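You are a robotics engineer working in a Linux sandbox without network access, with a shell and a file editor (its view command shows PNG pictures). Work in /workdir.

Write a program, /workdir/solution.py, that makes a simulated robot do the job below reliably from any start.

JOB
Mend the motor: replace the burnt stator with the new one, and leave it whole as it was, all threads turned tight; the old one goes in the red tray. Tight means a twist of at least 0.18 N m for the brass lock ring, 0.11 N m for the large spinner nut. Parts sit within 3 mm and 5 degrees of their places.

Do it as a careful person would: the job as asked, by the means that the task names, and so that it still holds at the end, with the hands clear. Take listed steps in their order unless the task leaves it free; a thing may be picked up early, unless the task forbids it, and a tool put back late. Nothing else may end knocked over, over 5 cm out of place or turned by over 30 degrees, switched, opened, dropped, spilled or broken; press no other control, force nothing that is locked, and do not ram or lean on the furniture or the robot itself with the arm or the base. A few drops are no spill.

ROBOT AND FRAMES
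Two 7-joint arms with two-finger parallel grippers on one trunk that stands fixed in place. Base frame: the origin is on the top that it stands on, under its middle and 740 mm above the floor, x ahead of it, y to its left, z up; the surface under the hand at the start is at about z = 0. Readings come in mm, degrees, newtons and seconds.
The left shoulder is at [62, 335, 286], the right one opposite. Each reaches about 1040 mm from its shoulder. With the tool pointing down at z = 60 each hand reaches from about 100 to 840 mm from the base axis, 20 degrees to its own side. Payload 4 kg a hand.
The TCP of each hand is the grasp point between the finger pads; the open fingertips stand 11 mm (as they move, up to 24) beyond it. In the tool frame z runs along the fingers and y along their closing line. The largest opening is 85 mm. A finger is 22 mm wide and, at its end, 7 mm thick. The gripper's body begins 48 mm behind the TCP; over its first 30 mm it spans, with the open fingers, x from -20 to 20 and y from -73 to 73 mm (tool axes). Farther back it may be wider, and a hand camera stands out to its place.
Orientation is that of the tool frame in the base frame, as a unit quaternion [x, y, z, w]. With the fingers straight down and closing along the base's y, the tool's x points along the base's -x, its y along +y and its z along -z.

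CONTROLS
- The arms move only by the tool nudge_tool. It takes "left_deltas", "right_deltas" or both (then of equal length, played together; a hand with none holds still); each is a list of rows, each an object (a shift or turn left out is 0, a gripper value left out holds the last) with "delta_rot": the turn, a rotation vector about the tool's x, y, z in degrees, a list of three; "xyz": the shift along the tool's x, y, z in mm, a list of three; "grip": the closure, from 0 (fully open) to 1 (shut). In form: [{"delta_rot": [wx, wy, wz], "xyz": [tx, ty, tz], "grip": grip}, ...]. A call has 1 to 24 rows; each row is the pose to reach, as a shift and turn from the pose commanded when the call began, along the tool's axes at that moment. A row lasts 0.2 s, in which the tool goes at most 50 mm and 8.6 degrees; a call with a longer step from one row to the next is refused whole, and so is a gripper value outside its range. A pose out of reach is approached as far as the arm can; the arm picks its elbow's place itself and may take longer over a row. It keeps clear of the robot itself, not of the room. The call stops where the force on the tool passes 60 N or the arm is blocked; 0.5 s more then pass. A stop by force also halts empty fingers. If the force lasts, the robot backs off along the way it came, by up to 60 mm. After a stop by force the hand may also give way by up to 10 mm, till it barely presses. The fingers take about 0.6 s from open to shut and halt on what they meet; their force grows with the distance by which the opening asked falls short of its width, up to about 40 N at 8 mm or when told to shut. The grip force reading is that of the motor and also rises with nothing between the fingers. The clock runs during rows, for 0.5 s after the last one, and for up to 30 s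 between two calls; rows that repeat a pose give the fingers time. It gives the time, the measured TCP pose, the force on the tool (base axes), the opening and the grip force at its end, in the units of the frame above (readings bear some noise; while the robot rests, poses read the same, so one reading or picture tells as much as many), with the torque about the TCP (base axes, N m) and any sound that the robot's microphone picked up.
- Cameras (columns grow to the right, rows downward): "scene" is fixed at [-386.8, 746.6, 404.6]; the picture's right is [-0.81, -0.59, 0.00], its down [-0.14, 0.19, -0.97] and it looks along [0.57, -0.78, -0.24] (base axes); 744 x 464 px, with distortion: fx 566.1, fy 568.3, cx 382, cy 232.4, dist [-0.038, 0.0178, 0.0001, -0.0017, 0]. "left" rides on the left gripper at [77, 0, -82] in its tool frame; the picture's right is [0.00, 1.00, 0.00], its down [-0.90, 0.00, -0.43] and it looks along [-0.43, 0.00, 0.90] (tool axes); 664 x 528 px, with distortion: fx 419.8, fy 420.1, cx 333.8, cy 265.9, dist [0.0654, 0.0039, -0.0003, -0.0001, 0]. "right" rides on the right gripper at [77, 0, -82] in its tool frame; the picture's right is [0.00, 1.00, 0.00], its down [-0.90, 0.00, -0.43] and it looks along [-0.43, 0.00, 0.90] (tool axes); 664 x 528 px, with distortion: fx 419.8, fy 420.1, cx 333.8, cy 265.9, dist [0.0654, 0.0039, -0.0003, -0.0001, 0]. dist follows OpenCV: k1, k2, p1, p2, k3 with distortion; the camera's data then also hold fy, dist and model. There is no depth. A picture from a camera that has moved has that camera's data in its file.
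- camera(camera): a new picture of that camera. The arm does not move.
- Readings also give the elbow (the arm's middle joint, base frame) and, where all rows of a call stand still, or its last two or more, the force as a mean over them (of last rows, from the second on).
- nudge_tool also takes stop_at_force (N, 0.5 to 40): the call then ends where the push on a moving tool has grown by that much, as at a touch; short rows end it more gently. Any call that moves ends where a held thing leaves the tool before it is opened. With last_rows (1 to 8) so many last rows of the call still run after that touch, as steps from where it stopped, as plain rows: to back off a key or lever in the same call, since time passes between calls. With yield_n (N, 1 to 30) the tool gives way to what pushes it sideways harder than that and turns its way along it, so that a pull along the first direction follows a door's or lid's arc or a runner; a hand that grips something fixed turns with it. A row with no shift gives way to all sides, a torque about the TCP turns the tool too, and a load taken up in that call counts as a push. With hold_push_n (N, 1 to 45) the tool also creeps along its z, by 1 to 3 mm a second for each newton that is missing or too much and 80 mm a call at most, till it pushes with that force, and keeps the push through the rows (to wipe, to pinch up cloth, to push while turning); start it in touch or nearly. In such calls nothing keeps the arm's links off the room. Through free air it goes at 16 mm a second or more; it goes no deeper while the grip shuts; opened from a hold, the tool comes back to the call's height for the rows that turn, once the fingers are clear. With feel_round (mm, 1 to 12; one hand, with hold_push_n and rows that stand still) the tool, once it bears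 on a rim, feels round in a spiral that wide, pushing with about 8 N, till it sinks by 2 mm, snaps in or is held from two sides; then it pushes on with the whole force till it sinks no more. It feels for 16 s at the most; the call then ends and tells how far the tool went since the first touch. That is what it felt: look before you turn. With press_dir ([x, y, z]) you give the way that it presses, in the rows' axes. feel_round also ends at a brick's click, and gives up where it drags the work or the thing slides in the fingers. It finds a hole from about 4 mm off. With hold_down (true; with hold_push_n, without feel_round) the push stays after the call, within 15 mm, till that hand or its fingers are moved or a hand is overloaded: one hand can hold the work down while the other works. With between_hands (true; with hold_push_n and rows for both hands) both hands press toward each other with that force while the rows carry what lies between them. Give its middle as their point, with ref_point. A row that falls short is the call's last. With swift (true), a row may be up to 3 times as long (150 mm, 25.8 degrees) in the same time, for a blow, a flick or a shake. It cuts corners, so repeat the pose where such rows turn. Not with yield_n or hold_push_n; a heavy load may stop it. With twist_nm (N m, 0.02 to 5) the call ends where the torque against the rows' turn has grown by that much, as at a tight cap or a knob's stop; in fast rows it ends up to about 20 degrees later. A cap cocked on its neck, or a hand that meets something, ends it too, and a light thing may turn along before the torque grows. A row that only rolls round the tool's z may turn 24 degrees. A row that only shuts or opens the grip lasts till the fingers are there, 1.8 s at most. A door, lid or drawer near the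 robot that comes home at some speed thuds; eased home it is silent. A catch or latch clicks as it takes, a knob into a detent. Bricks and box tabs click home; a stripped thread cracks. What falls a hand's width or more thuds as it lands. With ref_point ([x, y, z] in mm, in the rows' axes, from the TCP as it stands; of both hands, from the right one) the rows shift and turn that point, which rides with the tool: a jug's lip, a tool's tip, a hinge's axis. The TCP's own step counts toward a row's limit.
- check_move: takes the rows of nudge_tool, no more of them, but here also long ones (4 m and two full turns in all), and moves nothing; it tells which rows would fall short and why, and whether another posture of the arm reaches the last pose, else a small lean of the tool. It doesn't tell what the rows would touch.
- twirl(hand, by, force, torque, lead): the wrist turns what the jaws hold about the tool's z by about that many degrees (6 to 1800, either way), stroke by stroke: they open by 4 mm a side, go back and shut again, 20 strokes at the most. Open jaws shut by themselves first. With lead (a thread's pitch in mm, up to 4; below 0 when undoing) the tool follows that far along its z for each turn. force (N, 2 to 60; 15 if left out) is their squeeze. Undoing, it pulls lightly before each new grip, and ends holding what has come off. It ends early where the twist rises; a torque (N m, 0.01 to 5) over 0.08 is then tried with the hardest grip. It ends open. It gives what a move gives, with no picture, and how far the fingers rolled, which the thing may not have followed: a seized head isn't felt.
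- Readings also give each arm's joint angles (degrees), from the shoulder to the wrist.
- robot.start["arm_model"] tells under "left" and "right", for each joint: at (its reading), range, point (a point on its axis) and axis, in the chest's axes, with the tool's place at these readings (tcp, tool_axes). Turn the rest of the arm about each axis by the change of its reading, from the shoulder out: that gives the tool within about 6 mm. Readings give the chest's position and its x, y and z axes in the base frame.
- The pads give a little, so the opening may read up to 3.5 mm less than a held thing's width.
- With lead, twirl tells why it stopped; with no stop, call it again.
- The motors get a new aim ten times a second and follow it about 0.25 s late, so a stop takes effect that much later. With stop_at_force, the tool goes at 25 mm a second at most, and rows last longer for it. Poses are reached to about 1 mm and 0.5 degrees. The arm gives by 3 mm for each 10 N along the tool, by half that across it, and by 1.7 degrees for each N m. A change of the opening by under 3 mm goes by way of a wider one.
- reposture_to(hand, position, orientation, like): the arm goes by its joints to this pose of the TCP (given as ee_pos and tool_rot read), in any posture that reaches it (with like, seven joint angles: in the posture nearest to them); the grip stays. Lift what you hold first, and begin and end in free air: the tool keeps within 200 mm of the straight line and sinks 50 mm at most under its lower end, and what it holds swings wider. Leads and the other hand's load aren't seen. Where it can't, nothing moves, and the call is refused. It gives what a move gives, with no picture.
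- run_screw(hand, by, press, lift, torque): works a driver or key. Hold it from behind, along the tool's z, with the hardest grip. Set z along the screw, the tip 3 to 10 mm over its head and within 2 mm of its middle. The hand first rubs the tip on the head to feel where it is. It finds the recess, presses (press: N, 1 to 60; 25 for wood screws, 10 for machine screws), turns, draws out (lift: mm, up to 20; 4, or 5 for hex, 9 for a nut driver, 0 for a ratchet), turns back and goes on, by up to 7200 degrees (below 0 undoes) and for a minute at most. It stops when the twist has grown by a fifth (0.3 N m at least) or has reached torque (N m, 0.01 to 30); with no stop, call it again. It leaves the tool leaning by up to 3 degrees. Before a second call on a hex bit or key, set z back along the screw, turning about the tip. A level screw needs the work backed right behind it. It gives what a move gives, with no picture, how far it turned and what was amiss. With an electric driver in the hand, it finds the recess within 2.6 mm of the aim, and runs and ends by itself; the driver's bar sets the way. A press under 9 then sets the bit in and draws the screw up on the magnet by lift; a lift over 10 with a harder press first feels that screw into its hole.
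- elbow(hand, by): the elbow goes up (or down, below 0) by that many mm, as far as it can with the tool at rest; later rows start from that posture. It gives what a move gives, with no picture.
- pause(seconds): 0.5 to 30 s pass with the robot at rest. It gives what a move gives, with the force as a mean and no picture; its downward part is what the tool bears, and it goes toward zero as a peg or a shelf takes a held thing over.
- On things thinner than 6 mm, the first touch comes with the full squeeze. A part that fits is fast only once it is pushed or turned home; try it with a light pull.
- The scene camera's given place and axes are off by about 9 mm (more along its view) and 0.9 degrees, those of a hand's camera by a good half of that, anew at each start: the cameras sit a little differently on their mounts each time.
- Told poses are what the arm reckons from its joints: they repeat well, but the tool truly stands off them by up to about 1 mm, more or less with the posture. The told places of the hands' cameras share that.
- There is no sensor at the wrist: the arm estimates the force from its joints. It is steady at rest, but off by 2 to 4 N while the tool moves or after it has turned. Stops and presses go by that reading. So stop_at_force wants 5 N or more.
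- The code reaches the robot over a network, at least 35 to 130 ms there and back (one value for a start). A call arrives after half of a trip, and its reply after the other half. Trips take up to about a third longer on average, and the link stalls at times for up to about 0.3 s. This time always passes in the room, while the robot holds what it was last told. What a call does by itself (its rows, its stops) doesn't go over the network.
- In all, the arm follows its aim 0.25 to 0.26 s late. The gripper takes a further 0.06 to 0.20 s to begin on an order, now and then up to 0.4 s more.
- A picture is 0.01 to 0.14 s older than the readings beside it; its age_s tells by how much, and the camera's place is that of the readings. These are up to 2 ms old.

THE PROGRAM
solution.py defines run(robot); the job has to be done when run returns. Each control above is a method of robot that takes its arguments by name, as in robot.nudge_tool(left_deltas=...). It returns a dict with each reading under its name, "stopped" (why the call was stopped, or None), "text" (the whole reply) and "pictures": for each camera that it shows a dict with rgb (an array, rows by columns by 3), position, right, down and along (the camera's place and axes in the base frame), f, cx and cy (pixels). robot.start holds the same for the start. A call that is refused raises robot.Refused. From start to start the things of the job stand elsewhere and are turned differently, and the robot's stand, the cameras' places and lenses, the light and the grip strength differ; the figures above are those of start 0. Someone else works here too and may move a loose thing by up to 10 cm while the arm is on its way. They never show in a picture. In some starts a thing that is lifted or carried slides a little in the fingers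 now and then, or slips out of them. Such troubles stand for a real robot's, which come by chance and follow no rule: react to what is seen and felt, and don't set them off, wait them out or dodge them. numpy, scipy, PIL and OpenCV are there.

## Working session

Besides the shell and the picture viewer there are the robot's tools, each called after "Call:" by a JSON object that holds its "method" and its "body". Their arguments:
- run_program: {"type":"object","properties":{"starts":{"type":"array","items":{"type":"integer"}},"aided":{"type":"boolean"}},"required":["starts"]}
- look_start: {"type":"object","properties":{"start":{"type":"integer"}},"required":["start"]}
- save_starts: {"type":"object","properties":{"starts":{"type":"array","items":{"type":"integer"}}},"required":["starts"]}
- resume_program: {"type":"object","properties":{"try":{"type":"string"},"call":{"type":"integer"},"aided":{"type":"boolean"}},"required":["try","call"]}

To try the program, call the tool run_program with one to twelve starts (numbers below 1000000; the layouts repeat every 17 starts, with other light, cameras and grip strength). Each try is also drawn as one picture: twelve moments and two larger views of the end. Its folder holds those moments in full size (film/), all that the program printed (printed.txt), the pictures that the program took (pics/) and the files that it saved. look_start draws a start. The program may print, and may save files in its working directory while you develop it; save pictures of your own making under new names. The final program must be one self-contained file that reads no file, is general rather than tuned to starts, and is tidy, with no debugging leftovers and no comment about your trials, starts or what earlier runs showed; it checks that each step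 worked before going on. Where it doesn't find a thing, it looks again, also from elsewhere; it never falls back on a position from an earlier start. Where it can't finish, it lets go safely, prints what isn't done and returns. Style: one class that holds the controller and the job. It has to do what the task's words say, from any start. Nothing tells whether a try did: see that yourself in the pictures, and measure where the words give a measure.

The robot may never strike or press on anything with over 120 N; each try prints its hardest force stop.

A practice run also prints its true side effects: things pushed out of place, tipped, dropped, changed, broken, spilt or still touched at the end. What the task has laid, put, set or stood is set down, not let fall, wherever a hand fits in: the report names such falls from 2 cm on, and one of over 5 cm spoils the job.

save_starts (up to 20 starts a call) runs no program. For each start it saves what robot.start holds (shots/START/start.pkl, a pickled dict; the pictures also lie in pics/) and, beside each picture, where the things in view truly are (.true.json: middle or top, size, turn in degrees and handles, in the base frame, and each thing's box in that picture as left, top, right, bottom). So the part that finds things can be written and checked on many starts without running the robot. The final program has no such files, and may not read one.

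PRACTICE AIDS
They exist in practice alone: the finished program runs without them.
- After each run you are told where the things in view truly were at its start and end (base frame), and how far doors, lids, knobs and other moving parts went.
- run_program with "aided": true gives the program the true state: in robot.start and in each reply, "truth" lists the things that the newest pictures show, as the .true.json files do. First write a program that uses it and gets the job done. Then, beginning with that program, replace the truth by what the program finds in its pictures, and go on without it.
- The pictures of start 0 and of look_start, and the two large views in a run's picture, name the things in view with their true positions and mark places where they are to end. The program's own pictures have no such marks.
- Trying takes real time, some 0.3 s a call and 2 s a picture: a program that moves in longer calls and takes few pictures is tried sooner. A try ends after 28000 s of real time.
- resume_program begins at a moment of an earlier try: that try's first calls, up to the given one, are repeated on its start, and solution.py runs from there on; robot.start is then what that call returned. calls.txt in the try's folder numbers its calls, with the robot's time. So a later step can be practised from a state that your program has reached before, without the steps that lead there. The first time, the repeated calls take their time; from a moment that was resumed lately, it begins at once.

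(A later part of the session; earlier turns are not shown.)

View /workdir/dev/tray_check.png

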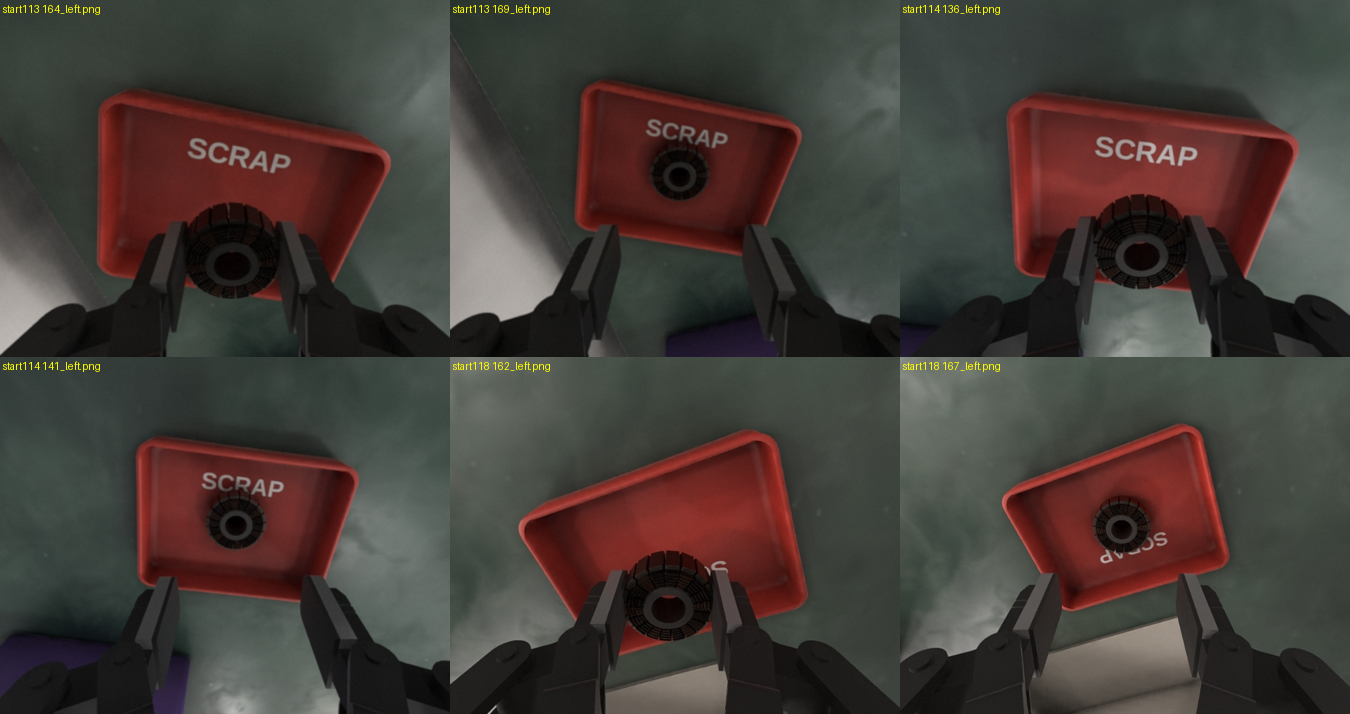

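View /workdir/dev/extra_105.png

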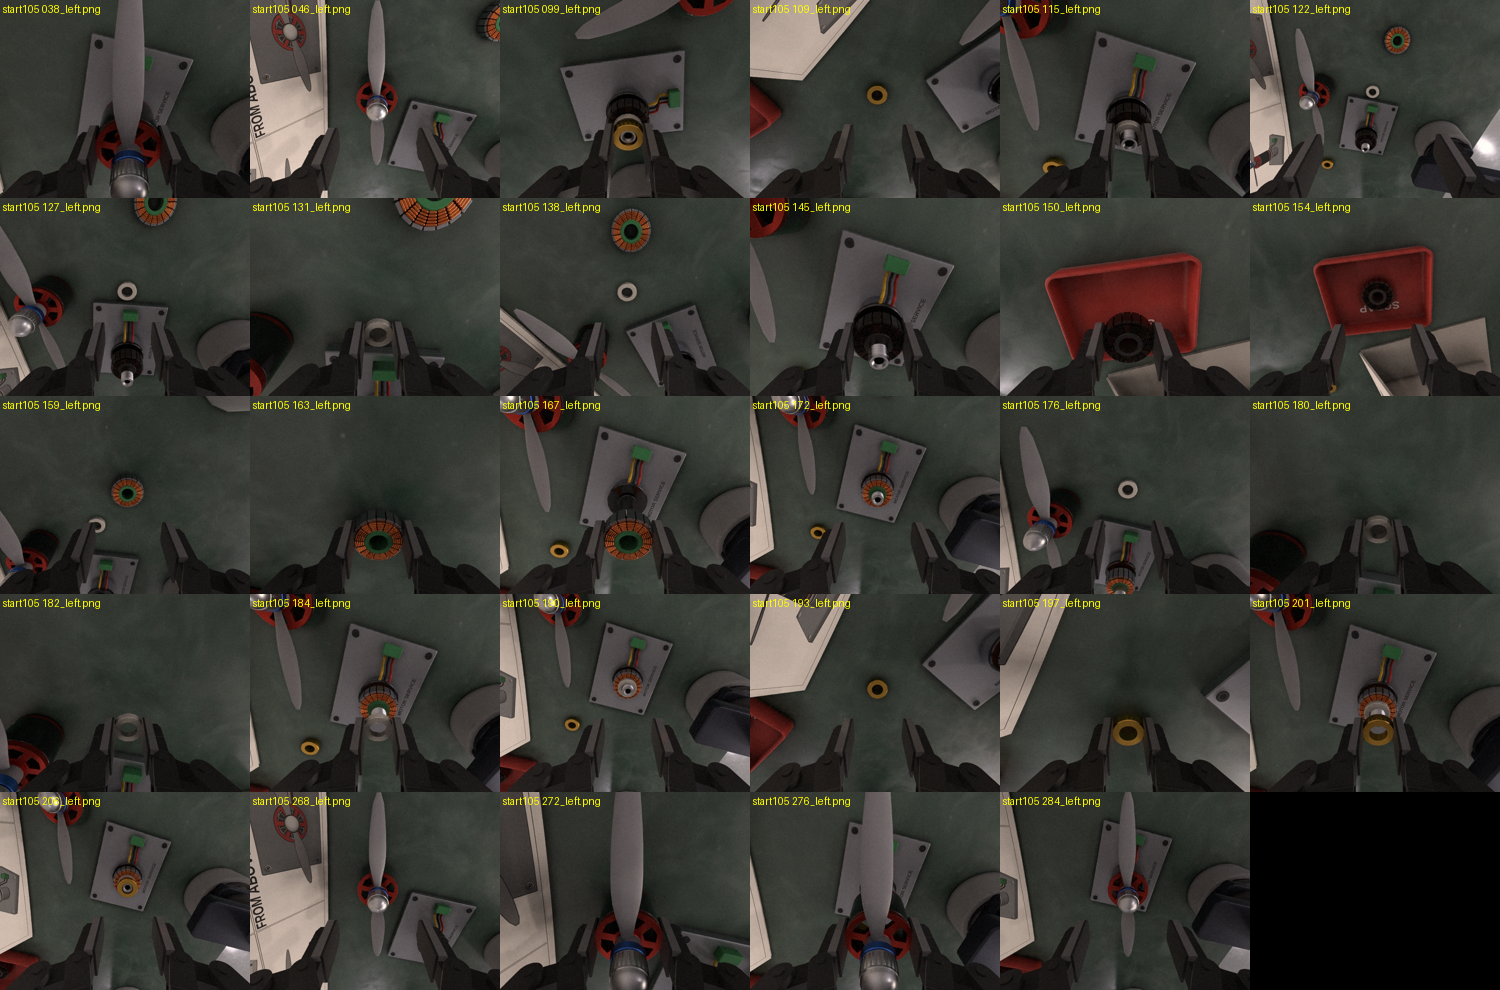

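View /workdir/dev/extra_109.png

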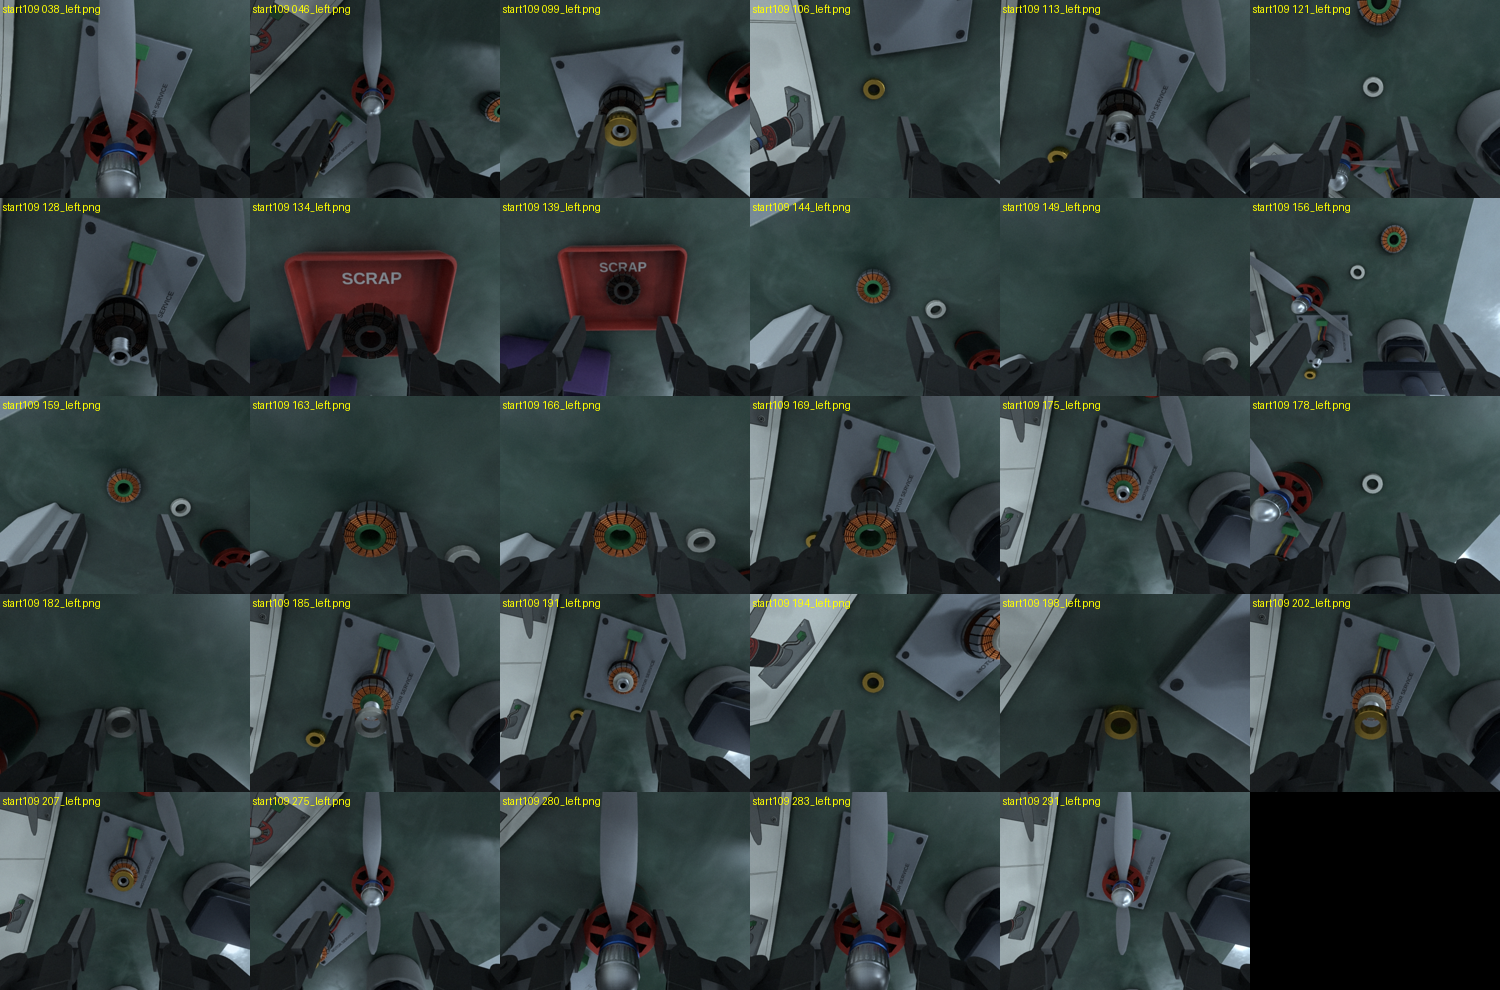

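View /workdir/dev/extra_112.png

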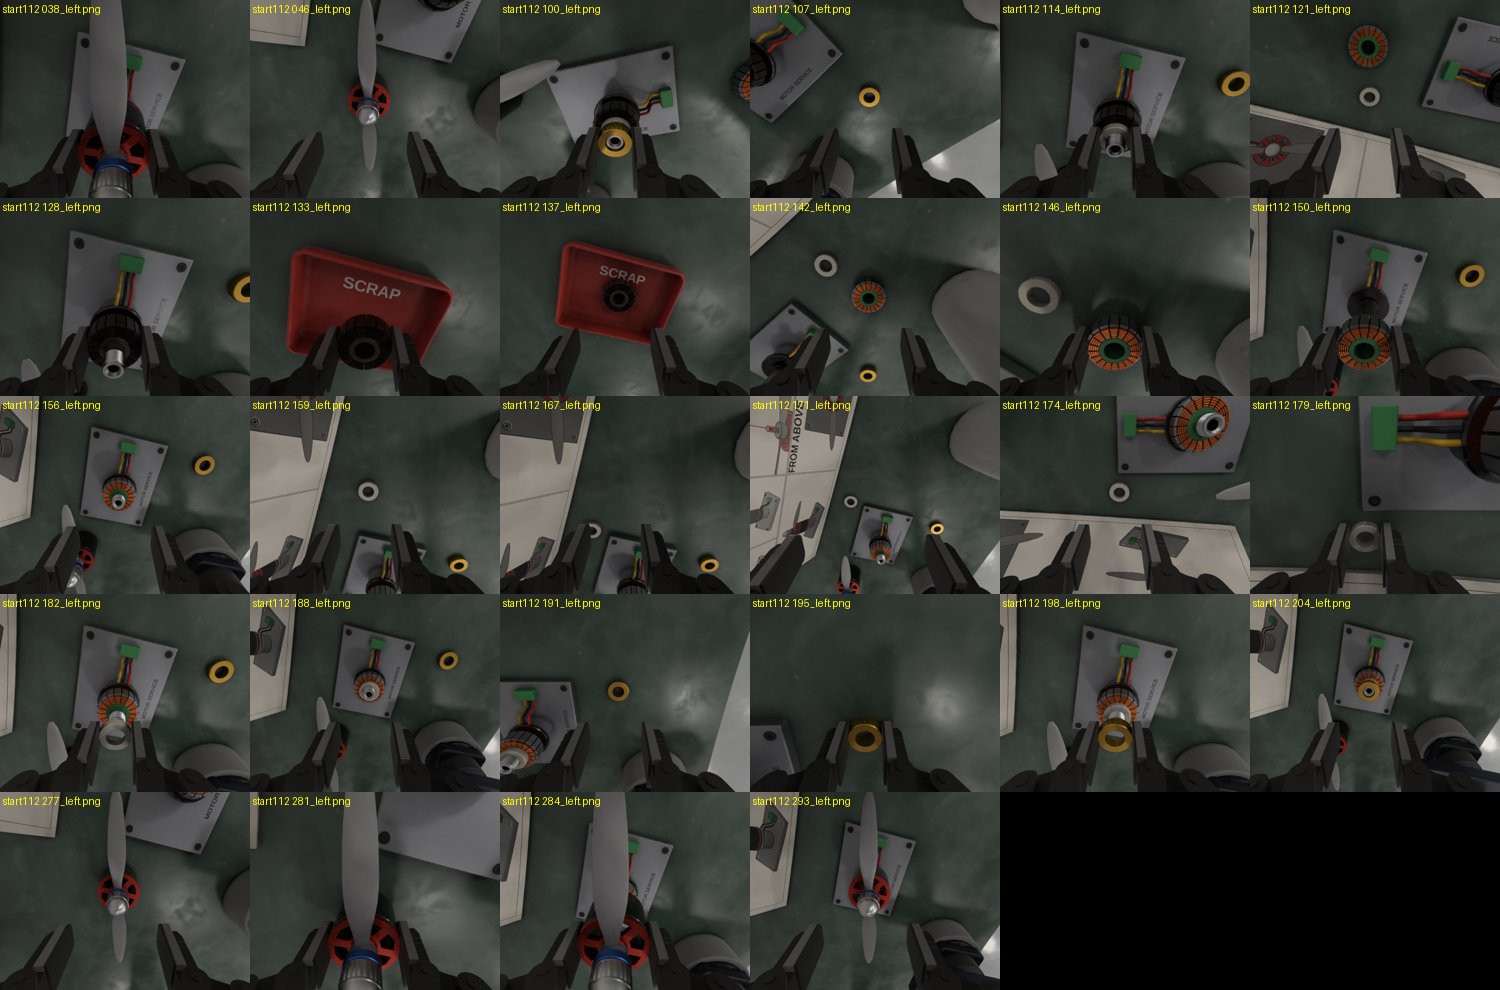

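View /workdir/dev/extra_124.png

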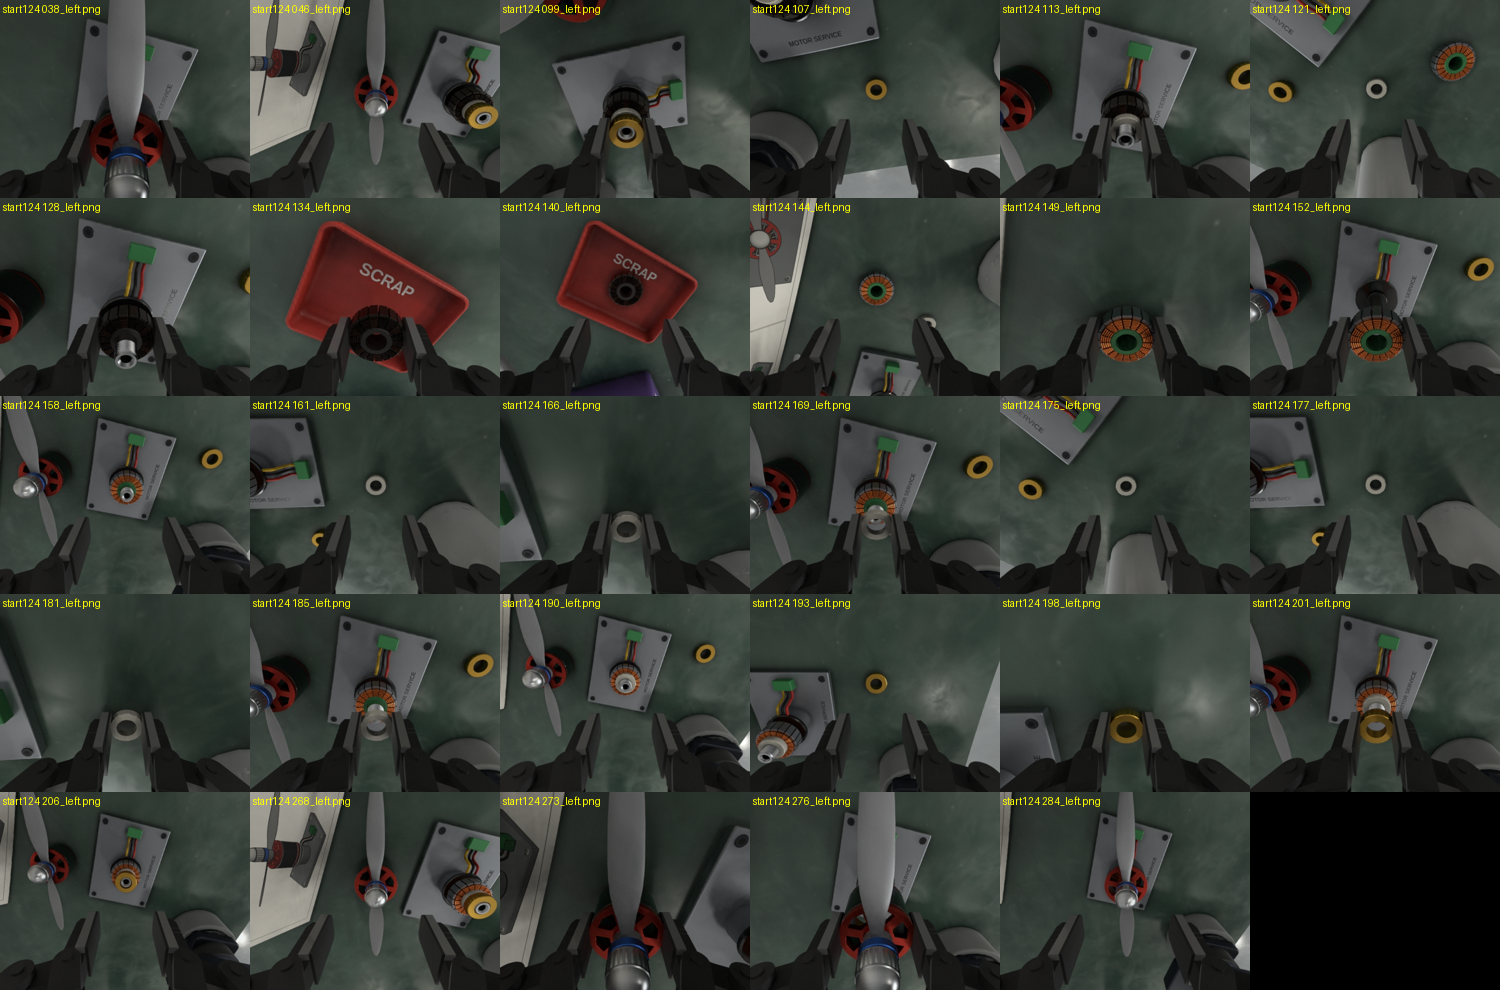

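Call:
{"method": "run_program", "body": {"starts": [126,127,128,129,130,131,132,133,134,135,136,149]}}

```text
start 126: the program ran to its end; ended at 309 s after 162 calls; force stops 0; side effects: none; picture: runs/040_start126/film.png
truly, at the start (base frame, mm): new stator middle [21.0, -212.0, 9.0], turned 48.0 degrees; long propeller middle [160.0, 0.0, 86.0], turned -75.0 degrees; blue washer middle [160.0, 0.0, 93.0], turned -90.0 degrees; rotor bell middle [160.0, 0.0, 71.0], turned -90.0 degrees; large spinner nut middle [160.0, 0.0, 108.0], turned -90.0 degrees; scrap top [438.0, 409.0, 4.0], turned -162.0 degrees; leaflet middle [370.0, 14.0, 133.0], turned -96.0 degrees; red tray middle [438.0, 409.0, 14.0], turned -162.0 degrees
truly, at the end (base frame, mm): new stator middle [160.0, 0.0, 48.0], turned -171.0 degrees; white spacer collar middle [160.0, 0.0, 60.0], turned -127.0 degrees; long propeller middle [166.0, -118.0, 49.0], turned -45.0 degrees; blue washer middle [166.0, -118.0, 56.0], turned -60.0 degrees; brass lock ring middle [194.0, 61.0, 15.0], turned -75.0 degrees; rotor bell middle [166.0, -118.0, 34.0], turned -60.0 degrees; large spinner nut middle [166.0, -118.0, 71.0], turned -60.0 degrees; burnt stator middle [437.0, 409.0, 13.0], turned -88.0 degrees; scrap top [438.0, 409.0, 4.0], turned -162.0 degrees; leaflet middle [370.0, 14.0, 133.0], turned -96.0 degrees
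Stopped: there is no room to grip the lock ring. Not done: fit the lock ring, tighten the lock ring, fit the rotor, tighten the spinner nut.

start 127: the program ran to its end; ended at 487 s after 258 calls; force stops 0; side effects: none; picture: runs/040_start127/film.png
truly, at the start (base frame, mm): new stator middle [119.0, -231.0, 9.0], turned -96.0 degrees; long propeller middle [160.0, 0.0, 86.0], turned -75.0 degrees; blue washer middle [160.0, 0.0, 93.0], turned -90.0 degrees; rotor bell middle [160.0, 0.0, 71.0], turned -90.0 degrees; large spinner nut middle [160.0, 0.0, 108.0], turned -90.0 degrees; scrap top [358.0, 402.0, 4.0], turned 176.0 degrees; leaflet middle [397.0, -32.0, 133.0], turned -93.0 degrees; red tray middle [358.0, 402.0, 14.0], turned 176.0 degrees; purple stock bin middle [500.0, 580.0, 35.0], turned -86.0 degrees
truly, at the end (base frame, mm): new stator middle [160.0, 0.0, 48.0], turned 175.0 degrees; long propeller middle [160.0, 0.0, 86.0], turned -77.0 degrees; blue washer middle [160.0, 0.0, 93.0], turned -92.0 degrees; brass lock ring middle [160.0, 0.0, 67.0], turned -83.0 degrees; rotor bell middle [160.0, 0.0, 71.0], turned -92.0 degrees; large spinner nut middle [160.0, 0.0, 108.0], turned -91.0 degrees; leaflet middle [397.0, -32.0, 133.0], turned -93.0 degrees
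The lock ring held 0.26 N m.
The spinner nut held 0.15 N m.
The motor is mended.

start 128: the program ran to its end; ended at 526 s after 296 calls; force stops 0; side effects: none; picture: runs/040_start128/film.png
truly, at the start (base frame, mm): new stator middle [-6.0, -244.0, 9.0], turned -9.0 degrees; long propeller middle [110.0, 50.0, 86.0], turned -75.0 degrees; blue washer middle [110.0, 50.0, 93.0], turned -90.0 degrees; rotor bell middle [110.0, 50.0, 71.0], turned -90.0 degrees; large spinner nut middle [110.0, 50.0, 108.0], turned -90.0 degrees; scrap top [382.0, 353.0, 4.0], turned 131.0 degrees; leaflet middle [355.0, 14.0, 133.0], turned -96.0 degrees; purple stock bin middle [450.0, 630.0, 35.0], turned -86.0 degrees; red tray middle [382.0, 353.0, 14.0], turned 131.0 degrees
truly, at the end (base frame, mm): new stator middle [110.0, 50.0, 48.0], turned -176.0 degrees; white spacer collar middle [110.0, 50.0, 60.0], turned -115.0 degrees; long propeller middle [110.0, 50.0, 86.0], turned -77.0 degrees; blue washer middle [110.0, 50.0, 93.0], turned -92.0 degrees; brass lock ring middle [110.0, 50.0, 67.0], turned -22.0 degrees; rotor bell middle [110.0, 50.0, 71.0], turned -92.0 degrees; large spinner nut middle [110.0, 50.0, 108.0], turned -91.0 degrees; burnt stator middle [383.0, 354.0, 13.0], turned -61.0 degrees; leaflet middle [355.0, 14.0, 133.0], turned -96.0 degrees
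The lock ring held 0.26 N m.
The spinner nut held 0.15 N m.
The motor is mended.

start 129: the program ran to its end; ended at 439 s after 236 calls; force stops 0; side effects: none; picture: runs/040_start129/film.png
truly, at the start (base frame, mm): new stator middle [156.0, -244.0, 9.0], turned 179.0 degrees; long propeller middle [160.0, -100.0, 86.0], turned -75.0 degrees; blue washer middle [160.0, -100.0, 93.0], turned -90.0 degrees; rotor bell middle [160.0, -100.0, 71.0], turned -90.0 degrees; large spinner nut middle [160.0, -100.0, 108.0], turned -90.0 degrees; scrap top [441.0, 161.0, 4.0], turned 178.0 degrees; leaflet middle [365.0, -228.0, 133.0], turned -95.0 degrees; orange wire reel middle [530.0, -660.0, 25.0], turned -90.0 degrees; red tray middle [441.0, 161.0, 14.0], turned 178.0 degrees
truly, at the end (base frame, mm): new stator middle [160.0, -100.0, 48.0], turned 142.0 degrees; white spacer collar middle [160.0, -101.0, 60.0], turned 171.0 degrees; long propeller middle [160.0, -100.0, 86.0], turned -77.0 degrees; blue washer middle [160.0, -100.0, 93.0], turned -92.0 degrees; brass lock ring middle [160.0, -100.0, 67.0], turned 12.0 degrees; rotor bell middle [160.0, -100.0, 71.0], turned -92.0 degrees; large spinner nut middle [160.0, -100.0, 108.0], turned -91.0 degrees; burnt stator middle [440.0, 160.0, 13.0], turned -92.0 degrees; leaflet middle [365.0, -228.0, 133.0], turned -95.0 degrees
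The lock ring held 0.31 N m.
The spinner nut held 0.15 N m.
The motor is mended.

start 130: the program ran to its end; ended at 524 s after 293 calls; force stops 0; side effects: none; picture: runs/040_start130/film.png
truly, at the start (base frame, mm): new stator middle [37.0, -120.0, 9.0], turned 7.0 degrees; long propeller middle [110.0, 50.0, 86.0], turned -75.0 degrees; rotor bell middle [110.0, 50.0, 71.0], turned -90.0 degrees; large spinner nut middle [110.0, 50.0, 108.0], turned -90.0 degrees; scrap top [471.0, 409.0, 4.0], turned 153.0 degrees; leaflet middle [349.0, 66.0, 133.0], turned -73.0 degrees; red tray middle [471.0, 409.0, 14.0], turned 153.0 degrees; purple stock bin middle [450.0, 630.0, 35.0], turned -86.0 degrees
truly, at the end (base frame, mm): new stator middle [110.0, 50.0, 48.0], turned -5.0 degrees; white spacer collar middle [110.0, 50.0, 60.0], turned -172.0 degrees; long propeller middle [110.0, 50.0, 86.0], turned -76.0 degrees; blue washer middle [110.0, 50.0, 93.0], turned -91.0 degrees; brass lock ring middle [110.0, 50.0, 67.0], turned -153.0 degrees; rotor bell middle [110.0, 50.0, 71.0], turned -91.0 degrees; large spinner nut middle [110.0, 50.0, 108.0], turned -90.0 degrees; leaflet middle [349.0, 66.0, 133.0], turned -73.0 degrees
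The lock ring held 0.33 N m.
The spinner nut held 0.15 N m.
The motor is mended.

start 131: the program ran to its end; ended at 495 s after 271 calls; force stops 0; side effects: none; picture: runs/040_start131/film.png
truly, at the start (base frame, mm): new stator middle [34.0, -103.0, 9.0], turned 74.0 degrees; long propeller middle [160.0, 0.0, 86.0], turned -75.0 degrees; blue washer middle [160.0, 0.0, 93.0], turned -90.0 degrees; rotor bell middle [160.0, 0.0, 71.0], turned -90.0 degrees; large spinner nut middle [160.0, 0.0, 108.0], turned -90.0 degrees; burnt stator middle [160.0, 0.0, 48.0], turned -90.0 degrees; scrap top [425.0, 373.0, 4.0], turned -171.0 degrees; leaflet middle [449.0, 23.0, 133.0], turned -83.0 degrees; red tray middle [425.0, 373.0, 14.0], turned -171.0 degrees; purple stock bin middle [500.0, 580.0, 35.0], turned -86.0 degrees
truly, at the end (base frame, mm): new stator middle [160.0, 0.0, 48.0], turned 94.0 degrees; white spacer collar middle [159.0, 0.0, 60.0], turned -37.0 degrees; long propeller middle [160.0, 0.0, 86.0], turned -76.0 degrees; blue washer middle [160.0, 0.0, 93.0], turned -91.0 degrees; brass lock ring middle [160.0, 0.0, 67.0], turned -69.0 degrees; rotor bell middle [160.0, 0.0, 71.0], turned -91.0 degrees; large spinner nut middle [160.0, 0.0, 108.0], turned -90.0 degrees; burnt stator middle [428.0, 363.0, 13.0], turned 164.0 degrees; scrap top [425.0, 373.0, 4.0], turned -171.0 degrees; leaflet middle [449.0, 23.0, 133.0], turned -83.0 degrees
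The lock ring held 0.35 N m.
The spinner nut held 0.15 N m.
The motor is mended.

start 132: the program ran to its end; ended at 639 s after 330 calls; force stops 0; side effects: none; picture: runs/040_start132/film.png
truly, at the start (base frame, mm): new stator middle [28.0, -232.0, 9.0], turned -111.0 degrees; long propeller middle [60.0, -100.0, 86.0], turned -75.0 degrees; blue washer middle [60.0, -100.0, 93.0], turned -90.0 degrees; rotor bell middle [60.0, -100.0, 71.0], turned -90.0 degrees; large spinner nut middle [60.0, -100.0, 108.0], turned -90.0 degrees; scrap top [294.0, 279.0, 4.0], turned 143.0 degrees; leaflet middle [263.0, -121.0, 133.0], turned -94.0 degrees
truly, at the end (base frame, mm): new stator middle [60.0, -100.0, 48.0], turned 22.0 degrees; white spacer collar middle [60.0, -100.0, 60.0], turned 66.0 degrees; long propeller middle [60.0, -100.0, 86.0], turned -76.0 degrees; blue washer middle [60.0, -100.0, 93.0], turned -91.0 degrees; brass lock ring middle [60.0, -100.0, 67.0], turned 12.0 degrees; rotor bell middle [60.0, -100.0, 71.0], turned -91.0 degrees; large spinner nut middle [60.0, -100.0, 108.0], turned -91.0 degrees; burnt stator middle [295.0, 281.0, 13.0], turned 30.0 degrees; scrap top [294.0, 279.0, 4.0], turned 143.0 degrees; leaflet middle [263.0, -121.0, 133.0], turned -94.0 degrees
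The lock ring held 0.35 N m.
The spinner nut held 0.15 N m.
The motor is mended.

start 133: the program ran to its end; ended at 475 s after 261 calls; force stops 0; side effects: none; picture: runs/040_start133/film.png
truly, at the start (base frame, mm): new stator middle [7.0, -202.0, 9.0], turned -58.0 degrees; long propeller middle [160.0, -200.0, 86.0], turned -75.0 degrees; blue washer middle [160.0, -200.0, 93.0], turned -90.0 degrees; rotor bell middle [160.0, -200.0, 71.0], turned -90.0 degrees; large spinner nut middle [160.0, -200.0, 108.0], turned -90.0 degrees; scrap top [409.0, 228.0, 4.0], turned 148.0 degrees; leaflet middle [435.0, -173.0, 133.0], turned -87.0 degrees; red tray middle [409.0, 228.0, 14.0], turned 148.0 degrees; orange wire reel middle [530.0, -760.0, 25.0], turned -90.0 degrees
truly, at the end (base frame, mm): new stator middle [160.0, -200.0, 48.0], turned -3.0 degrees; long propeller middle [160.0, -200.0, 86.0], turned -76.0 degrees; blue washer middle [160.0, -200.0, 93.0], turned -95.0 degrees; brass lock ring middle [160.0, -200.0, 67.0], turned 44.0 degrees; rotor bell middle [160.0, -200.0, 71.0], turned -96.0 degrees; large spinner nut middle [160.0, -200.0, 108.0], turned -94.0 degrees; burnt stator middle [409.0, 229.0, 13.0], turned -121.0 degrees; leaflet middle [435.0, -173.0, 133.0], turned -87.0 degrees
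The lock ring held 0.24 N m.
The spinner nut held 0.15 N m.
The motor is mended.

start 134: the program ran to its end; ended at 433 s after 238 calls; force stops 0; side effects: none; picture: runs/040_start134/film.png
truly, at the start (base frame, mm): new stator middle [41.0, -183.0, 9.0], turned 43.0 degrees; long propeller middle [160.0, -100.0, 86.0], turned -75.0 degrees; blue washer middle [160.0, -100.0, 93.0], turned -90.0 degrees; rotor bell middle [160.0, -100.0, 71.0], turned -90.0 degrees; large spinner nut middle [160.0, -100.0, 108.0], turned -90.0 degrees; scrap top [362.0, 287.0, 4.0], turned 138.0 degrees; leaflet middle [410.0, -64.0, 133.0], turned -83.0 degrees; red tray middle [362.0, 287.0, 14.0], turned 138.0 degrees; orange wire reel middle [530.0, -660.0, 25.0], turned -90.0 degrees
truly, at the end (base frame, mm): new stator middle [160.0, -100.0, 48.0], turned 108.0 degrees; white spacer collar middle [160.0, -101.0, 60.0], turned -93.0 degrees; long propeller middle [160.0, -100.0, 86.0], turned -77.0 degrees; blue washer middle [160.0, -100.0, 93.0], turned -92.0 degrees; brass lock ring middle [160.0, -100.0, 67.0], turned -42.0 degrees; rotor bell middle [160.0, -100.0, 71.0], turned -92.0 degrees; large spinner nut middle [160.0, -100.0, 108.0], turned -91.0 degrees; burnt stator middle [363.0, 287.0, 13.0], turned -120.0 degrees; leaflet middle [410.0, -64.0, 133.0], turned -83.0 degrees
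The lock ring held 0.44 N m.
The spinner nut held 0.15 N m.
The motor is mended.

start 135: the program ran to its end; ended at 533 s after 294 calls; force stops 0; side effects: none; picture: runs/040_start135/film.png
truly, at the start (base frame, mm): new stator middle [84.0, -185.0, 9.0], turned -66.0 degrees; long propeller middle [110.0, 50.0, 86.0], turned -75.0 degrees; blue washer middle [110.0, 50.0, 93.0], turned -90.0 degrees; rotor bell middle [110.0, 50.0, 71.0], turned -90.0 degrees; large spinner nut middle [110.0, 50.0, 108.0], turned -90.0 degrees; leaflet middle [291.0, 64.0, 133.0], turned -85.0 degrees; purple stock bin middle [450.0, 630.0, 35.0], turned -86.0 degrees; red tray middle [330.0, 383.0, 14.0], turned -175.0 degrees
truly, at the end (base frame, mm): new stator middle [110.0, 50.0, 48.0], turned -63.0 degrees; white spacer collar middle [110.0, 50.0, 60.0], turned -60.0 degrees; long propeller middle [110.0, 50.0, 86.0], turned -77.0 degrees; blue washer middle [110.0, 50.0, 93.0], turned -92.0 degrees; brass lock ring middle [110.0, 50.0, 67.0], turned 87.0 degrees; rotor bell middle [110.0, 50.0, 71.0], turned -93.0 degrees; large spinner nut middle [110.0, 50.0, 108.0], turned -92.0 degrees; leaflet middle [291.0, 64.0, 133.0], turned -85.0 degrees
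The lock ring held 0.25 N m.
The spinner nut held 0.15 N m.
The motor is mended.

start 136: the program ran to its end; ended at 460 s after 245 calls; force stops 0; side effects: none; picture: runs/040_start136/film.png
truly, at the start (base frame, mm): new stator middle [19.0, -188.0, 9.0], turned 93.0 degrees; long propeller middle [160.0, -100.0, 86.0], turned -75.0 degrees; blue washer middle [160.0, -100.0, 93.0], turned -90.0 degrees; rotor bell middle [160.0, -100.0, 71.0], turned -90.0 degrees; large spinner nut middle [160.0, -100.0, 108.0], turned -90.0 degrees; scrap top [395.0, 269.0, 4.0], turned 138.0 degrees; leaflet middle [382.0, -109.0, 133.0], turned -82.0 degrees; red tray middle [395.0, 269.0, 14.0], turned 138.0 degrees
truly, at the end (base frame, mm): new stator middle [160.0, -100.0, 48.0], turned 149.0 degrees; white spacer collar middle [160.0, -100.0, 60.0], turned -65.0 degrees; long propeller middle [160.0, -100.0, 86.0], turned -77.0 degrees; blue washer middle [160.0, -100.0, 93.0], turned -92.0 degrees; brass lock ring middle [160.0, -100.0, 67.0], turned -35.0 degrees; rotor bell middle [160.0, -100.0, 71.0], turned -91.0 degrees; large spinner nut middle [160.0, -100.0, 108.0], turned -91.0 degrees; burnt stator middle [396.0, 269.0, 13.0], turned -121.0 degrees; scrap top [395.0, 269.0, 4.0], turned 138.0 degrees; leaflet middle [382.0, -109.0, 133.0], turned -82.0 degrees
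The lock ring held 0.41 N m.
The spinner nut held 0.15 N m.
The motor is mended.

start 149: the program ran to its end; ended at 561 s after 306 calls; force stops 0; side effects: none; picture: runs/040_start149/film.png
truly, at the start (base frame, mm): new stator middle [28.0, -232.0, 9.0], turned -111.0 degrees; long propeller middle [60.0, -100.0, 86.0], turned -75.0 degrees; rotor bell middle [60.0, -100.0, 71.0], turned -90.0 degrees; large spinner nut middle [60.0, -100.0, 108.0], turned -90.0 degrees; scrap top [294.0, 279.0, 4.0], turned 143.0 degrees; leaflet middle [263.0, -121.0, 133.0], turned -94.0 degrees
truly, at the end (base frame, mm): new stator middle [60.0, -100.0, 48.0], turned 103.0 degrees; white spacer collar middle [59.0, -100.0, 60.0], turned -50.0 degrees; long propeller middle [60.0, -100.0, 86.0], turned -77.0 degrees; blue washer middle [60.0, -100.0, 93.0], turned -92.0 degrees; brass lock ring middle [60.0, -100.0, 67.0], turned -47.0 degrees; rotor bell middle [60.0, -100.0, 71.0], turned -92.0 degrees; large spinner nut middle [60.0, -100.0, 108.0], turned -91.0 degrees; burnt stator middle [295.0, 281.0, 13.0], turned 30.0 degrees; scrap top [294.0, 279.0, 4.0], turned 143.0 degrees; leaflet middle [263.0, -121.0, 133.0], turned -94.0 degrees
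The lock ring held 0.45 N m.
The spinner nut held 0.15 N m.
The motor is mended.
```

```bash
cd /workdir; cat > dev/sheet2.py <<'E'
import glob,sys,os
from PIL import Image,ImageDraw
def sheet(files,out,cols=6,w=300):
    h=w*528//664; rows=(len(files)+cols-1)//cols
    S=Image.new('RGB',(cols*w,rows*h))
    for k,f in enumerate(files):
        im=Image.open(f).convert('RGB').resize((w,h)); ImageDraw.Draw(im).text((3,3),f.split('/')[-3][4:]+' '+os.path.basename(f),fill=(255,255,0))
        S.paste(im,(k%cols*w,k//cols*h))
    S.save(out)
L=lambda d:sorted(glob.glob(f'/workdir/runs/{d}/pics/*_left.png'))
if __name__=='__main__':
    for d in sys.argv[1:]:
        sheet(L(d)[8:],f'/workdir/dev/extra_{d[9:]}.png',cols=6,w=250)
E
python3 dev/sheet2.py 040_start126 040_start133 040_start127 040_start131; for d in runs/040_start*; do echo $d $(wc -l < $d/calls.txt) $(ls $d/pics | grep -c png); done
```

```text
runs/040_start126 162 30
runs/040_start127 258 38
runs/040_start128 296 35
runs/040_start129 236 35
runs/040_start130 293 35
runs/040_start131 271 38
runs/040_start132 330 54
runs/040_start133 261 37
runs/040_start134 238 35
runs/040_start135 294 35
runs/040_start136 245 35
runs/040_start149 306 46
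```

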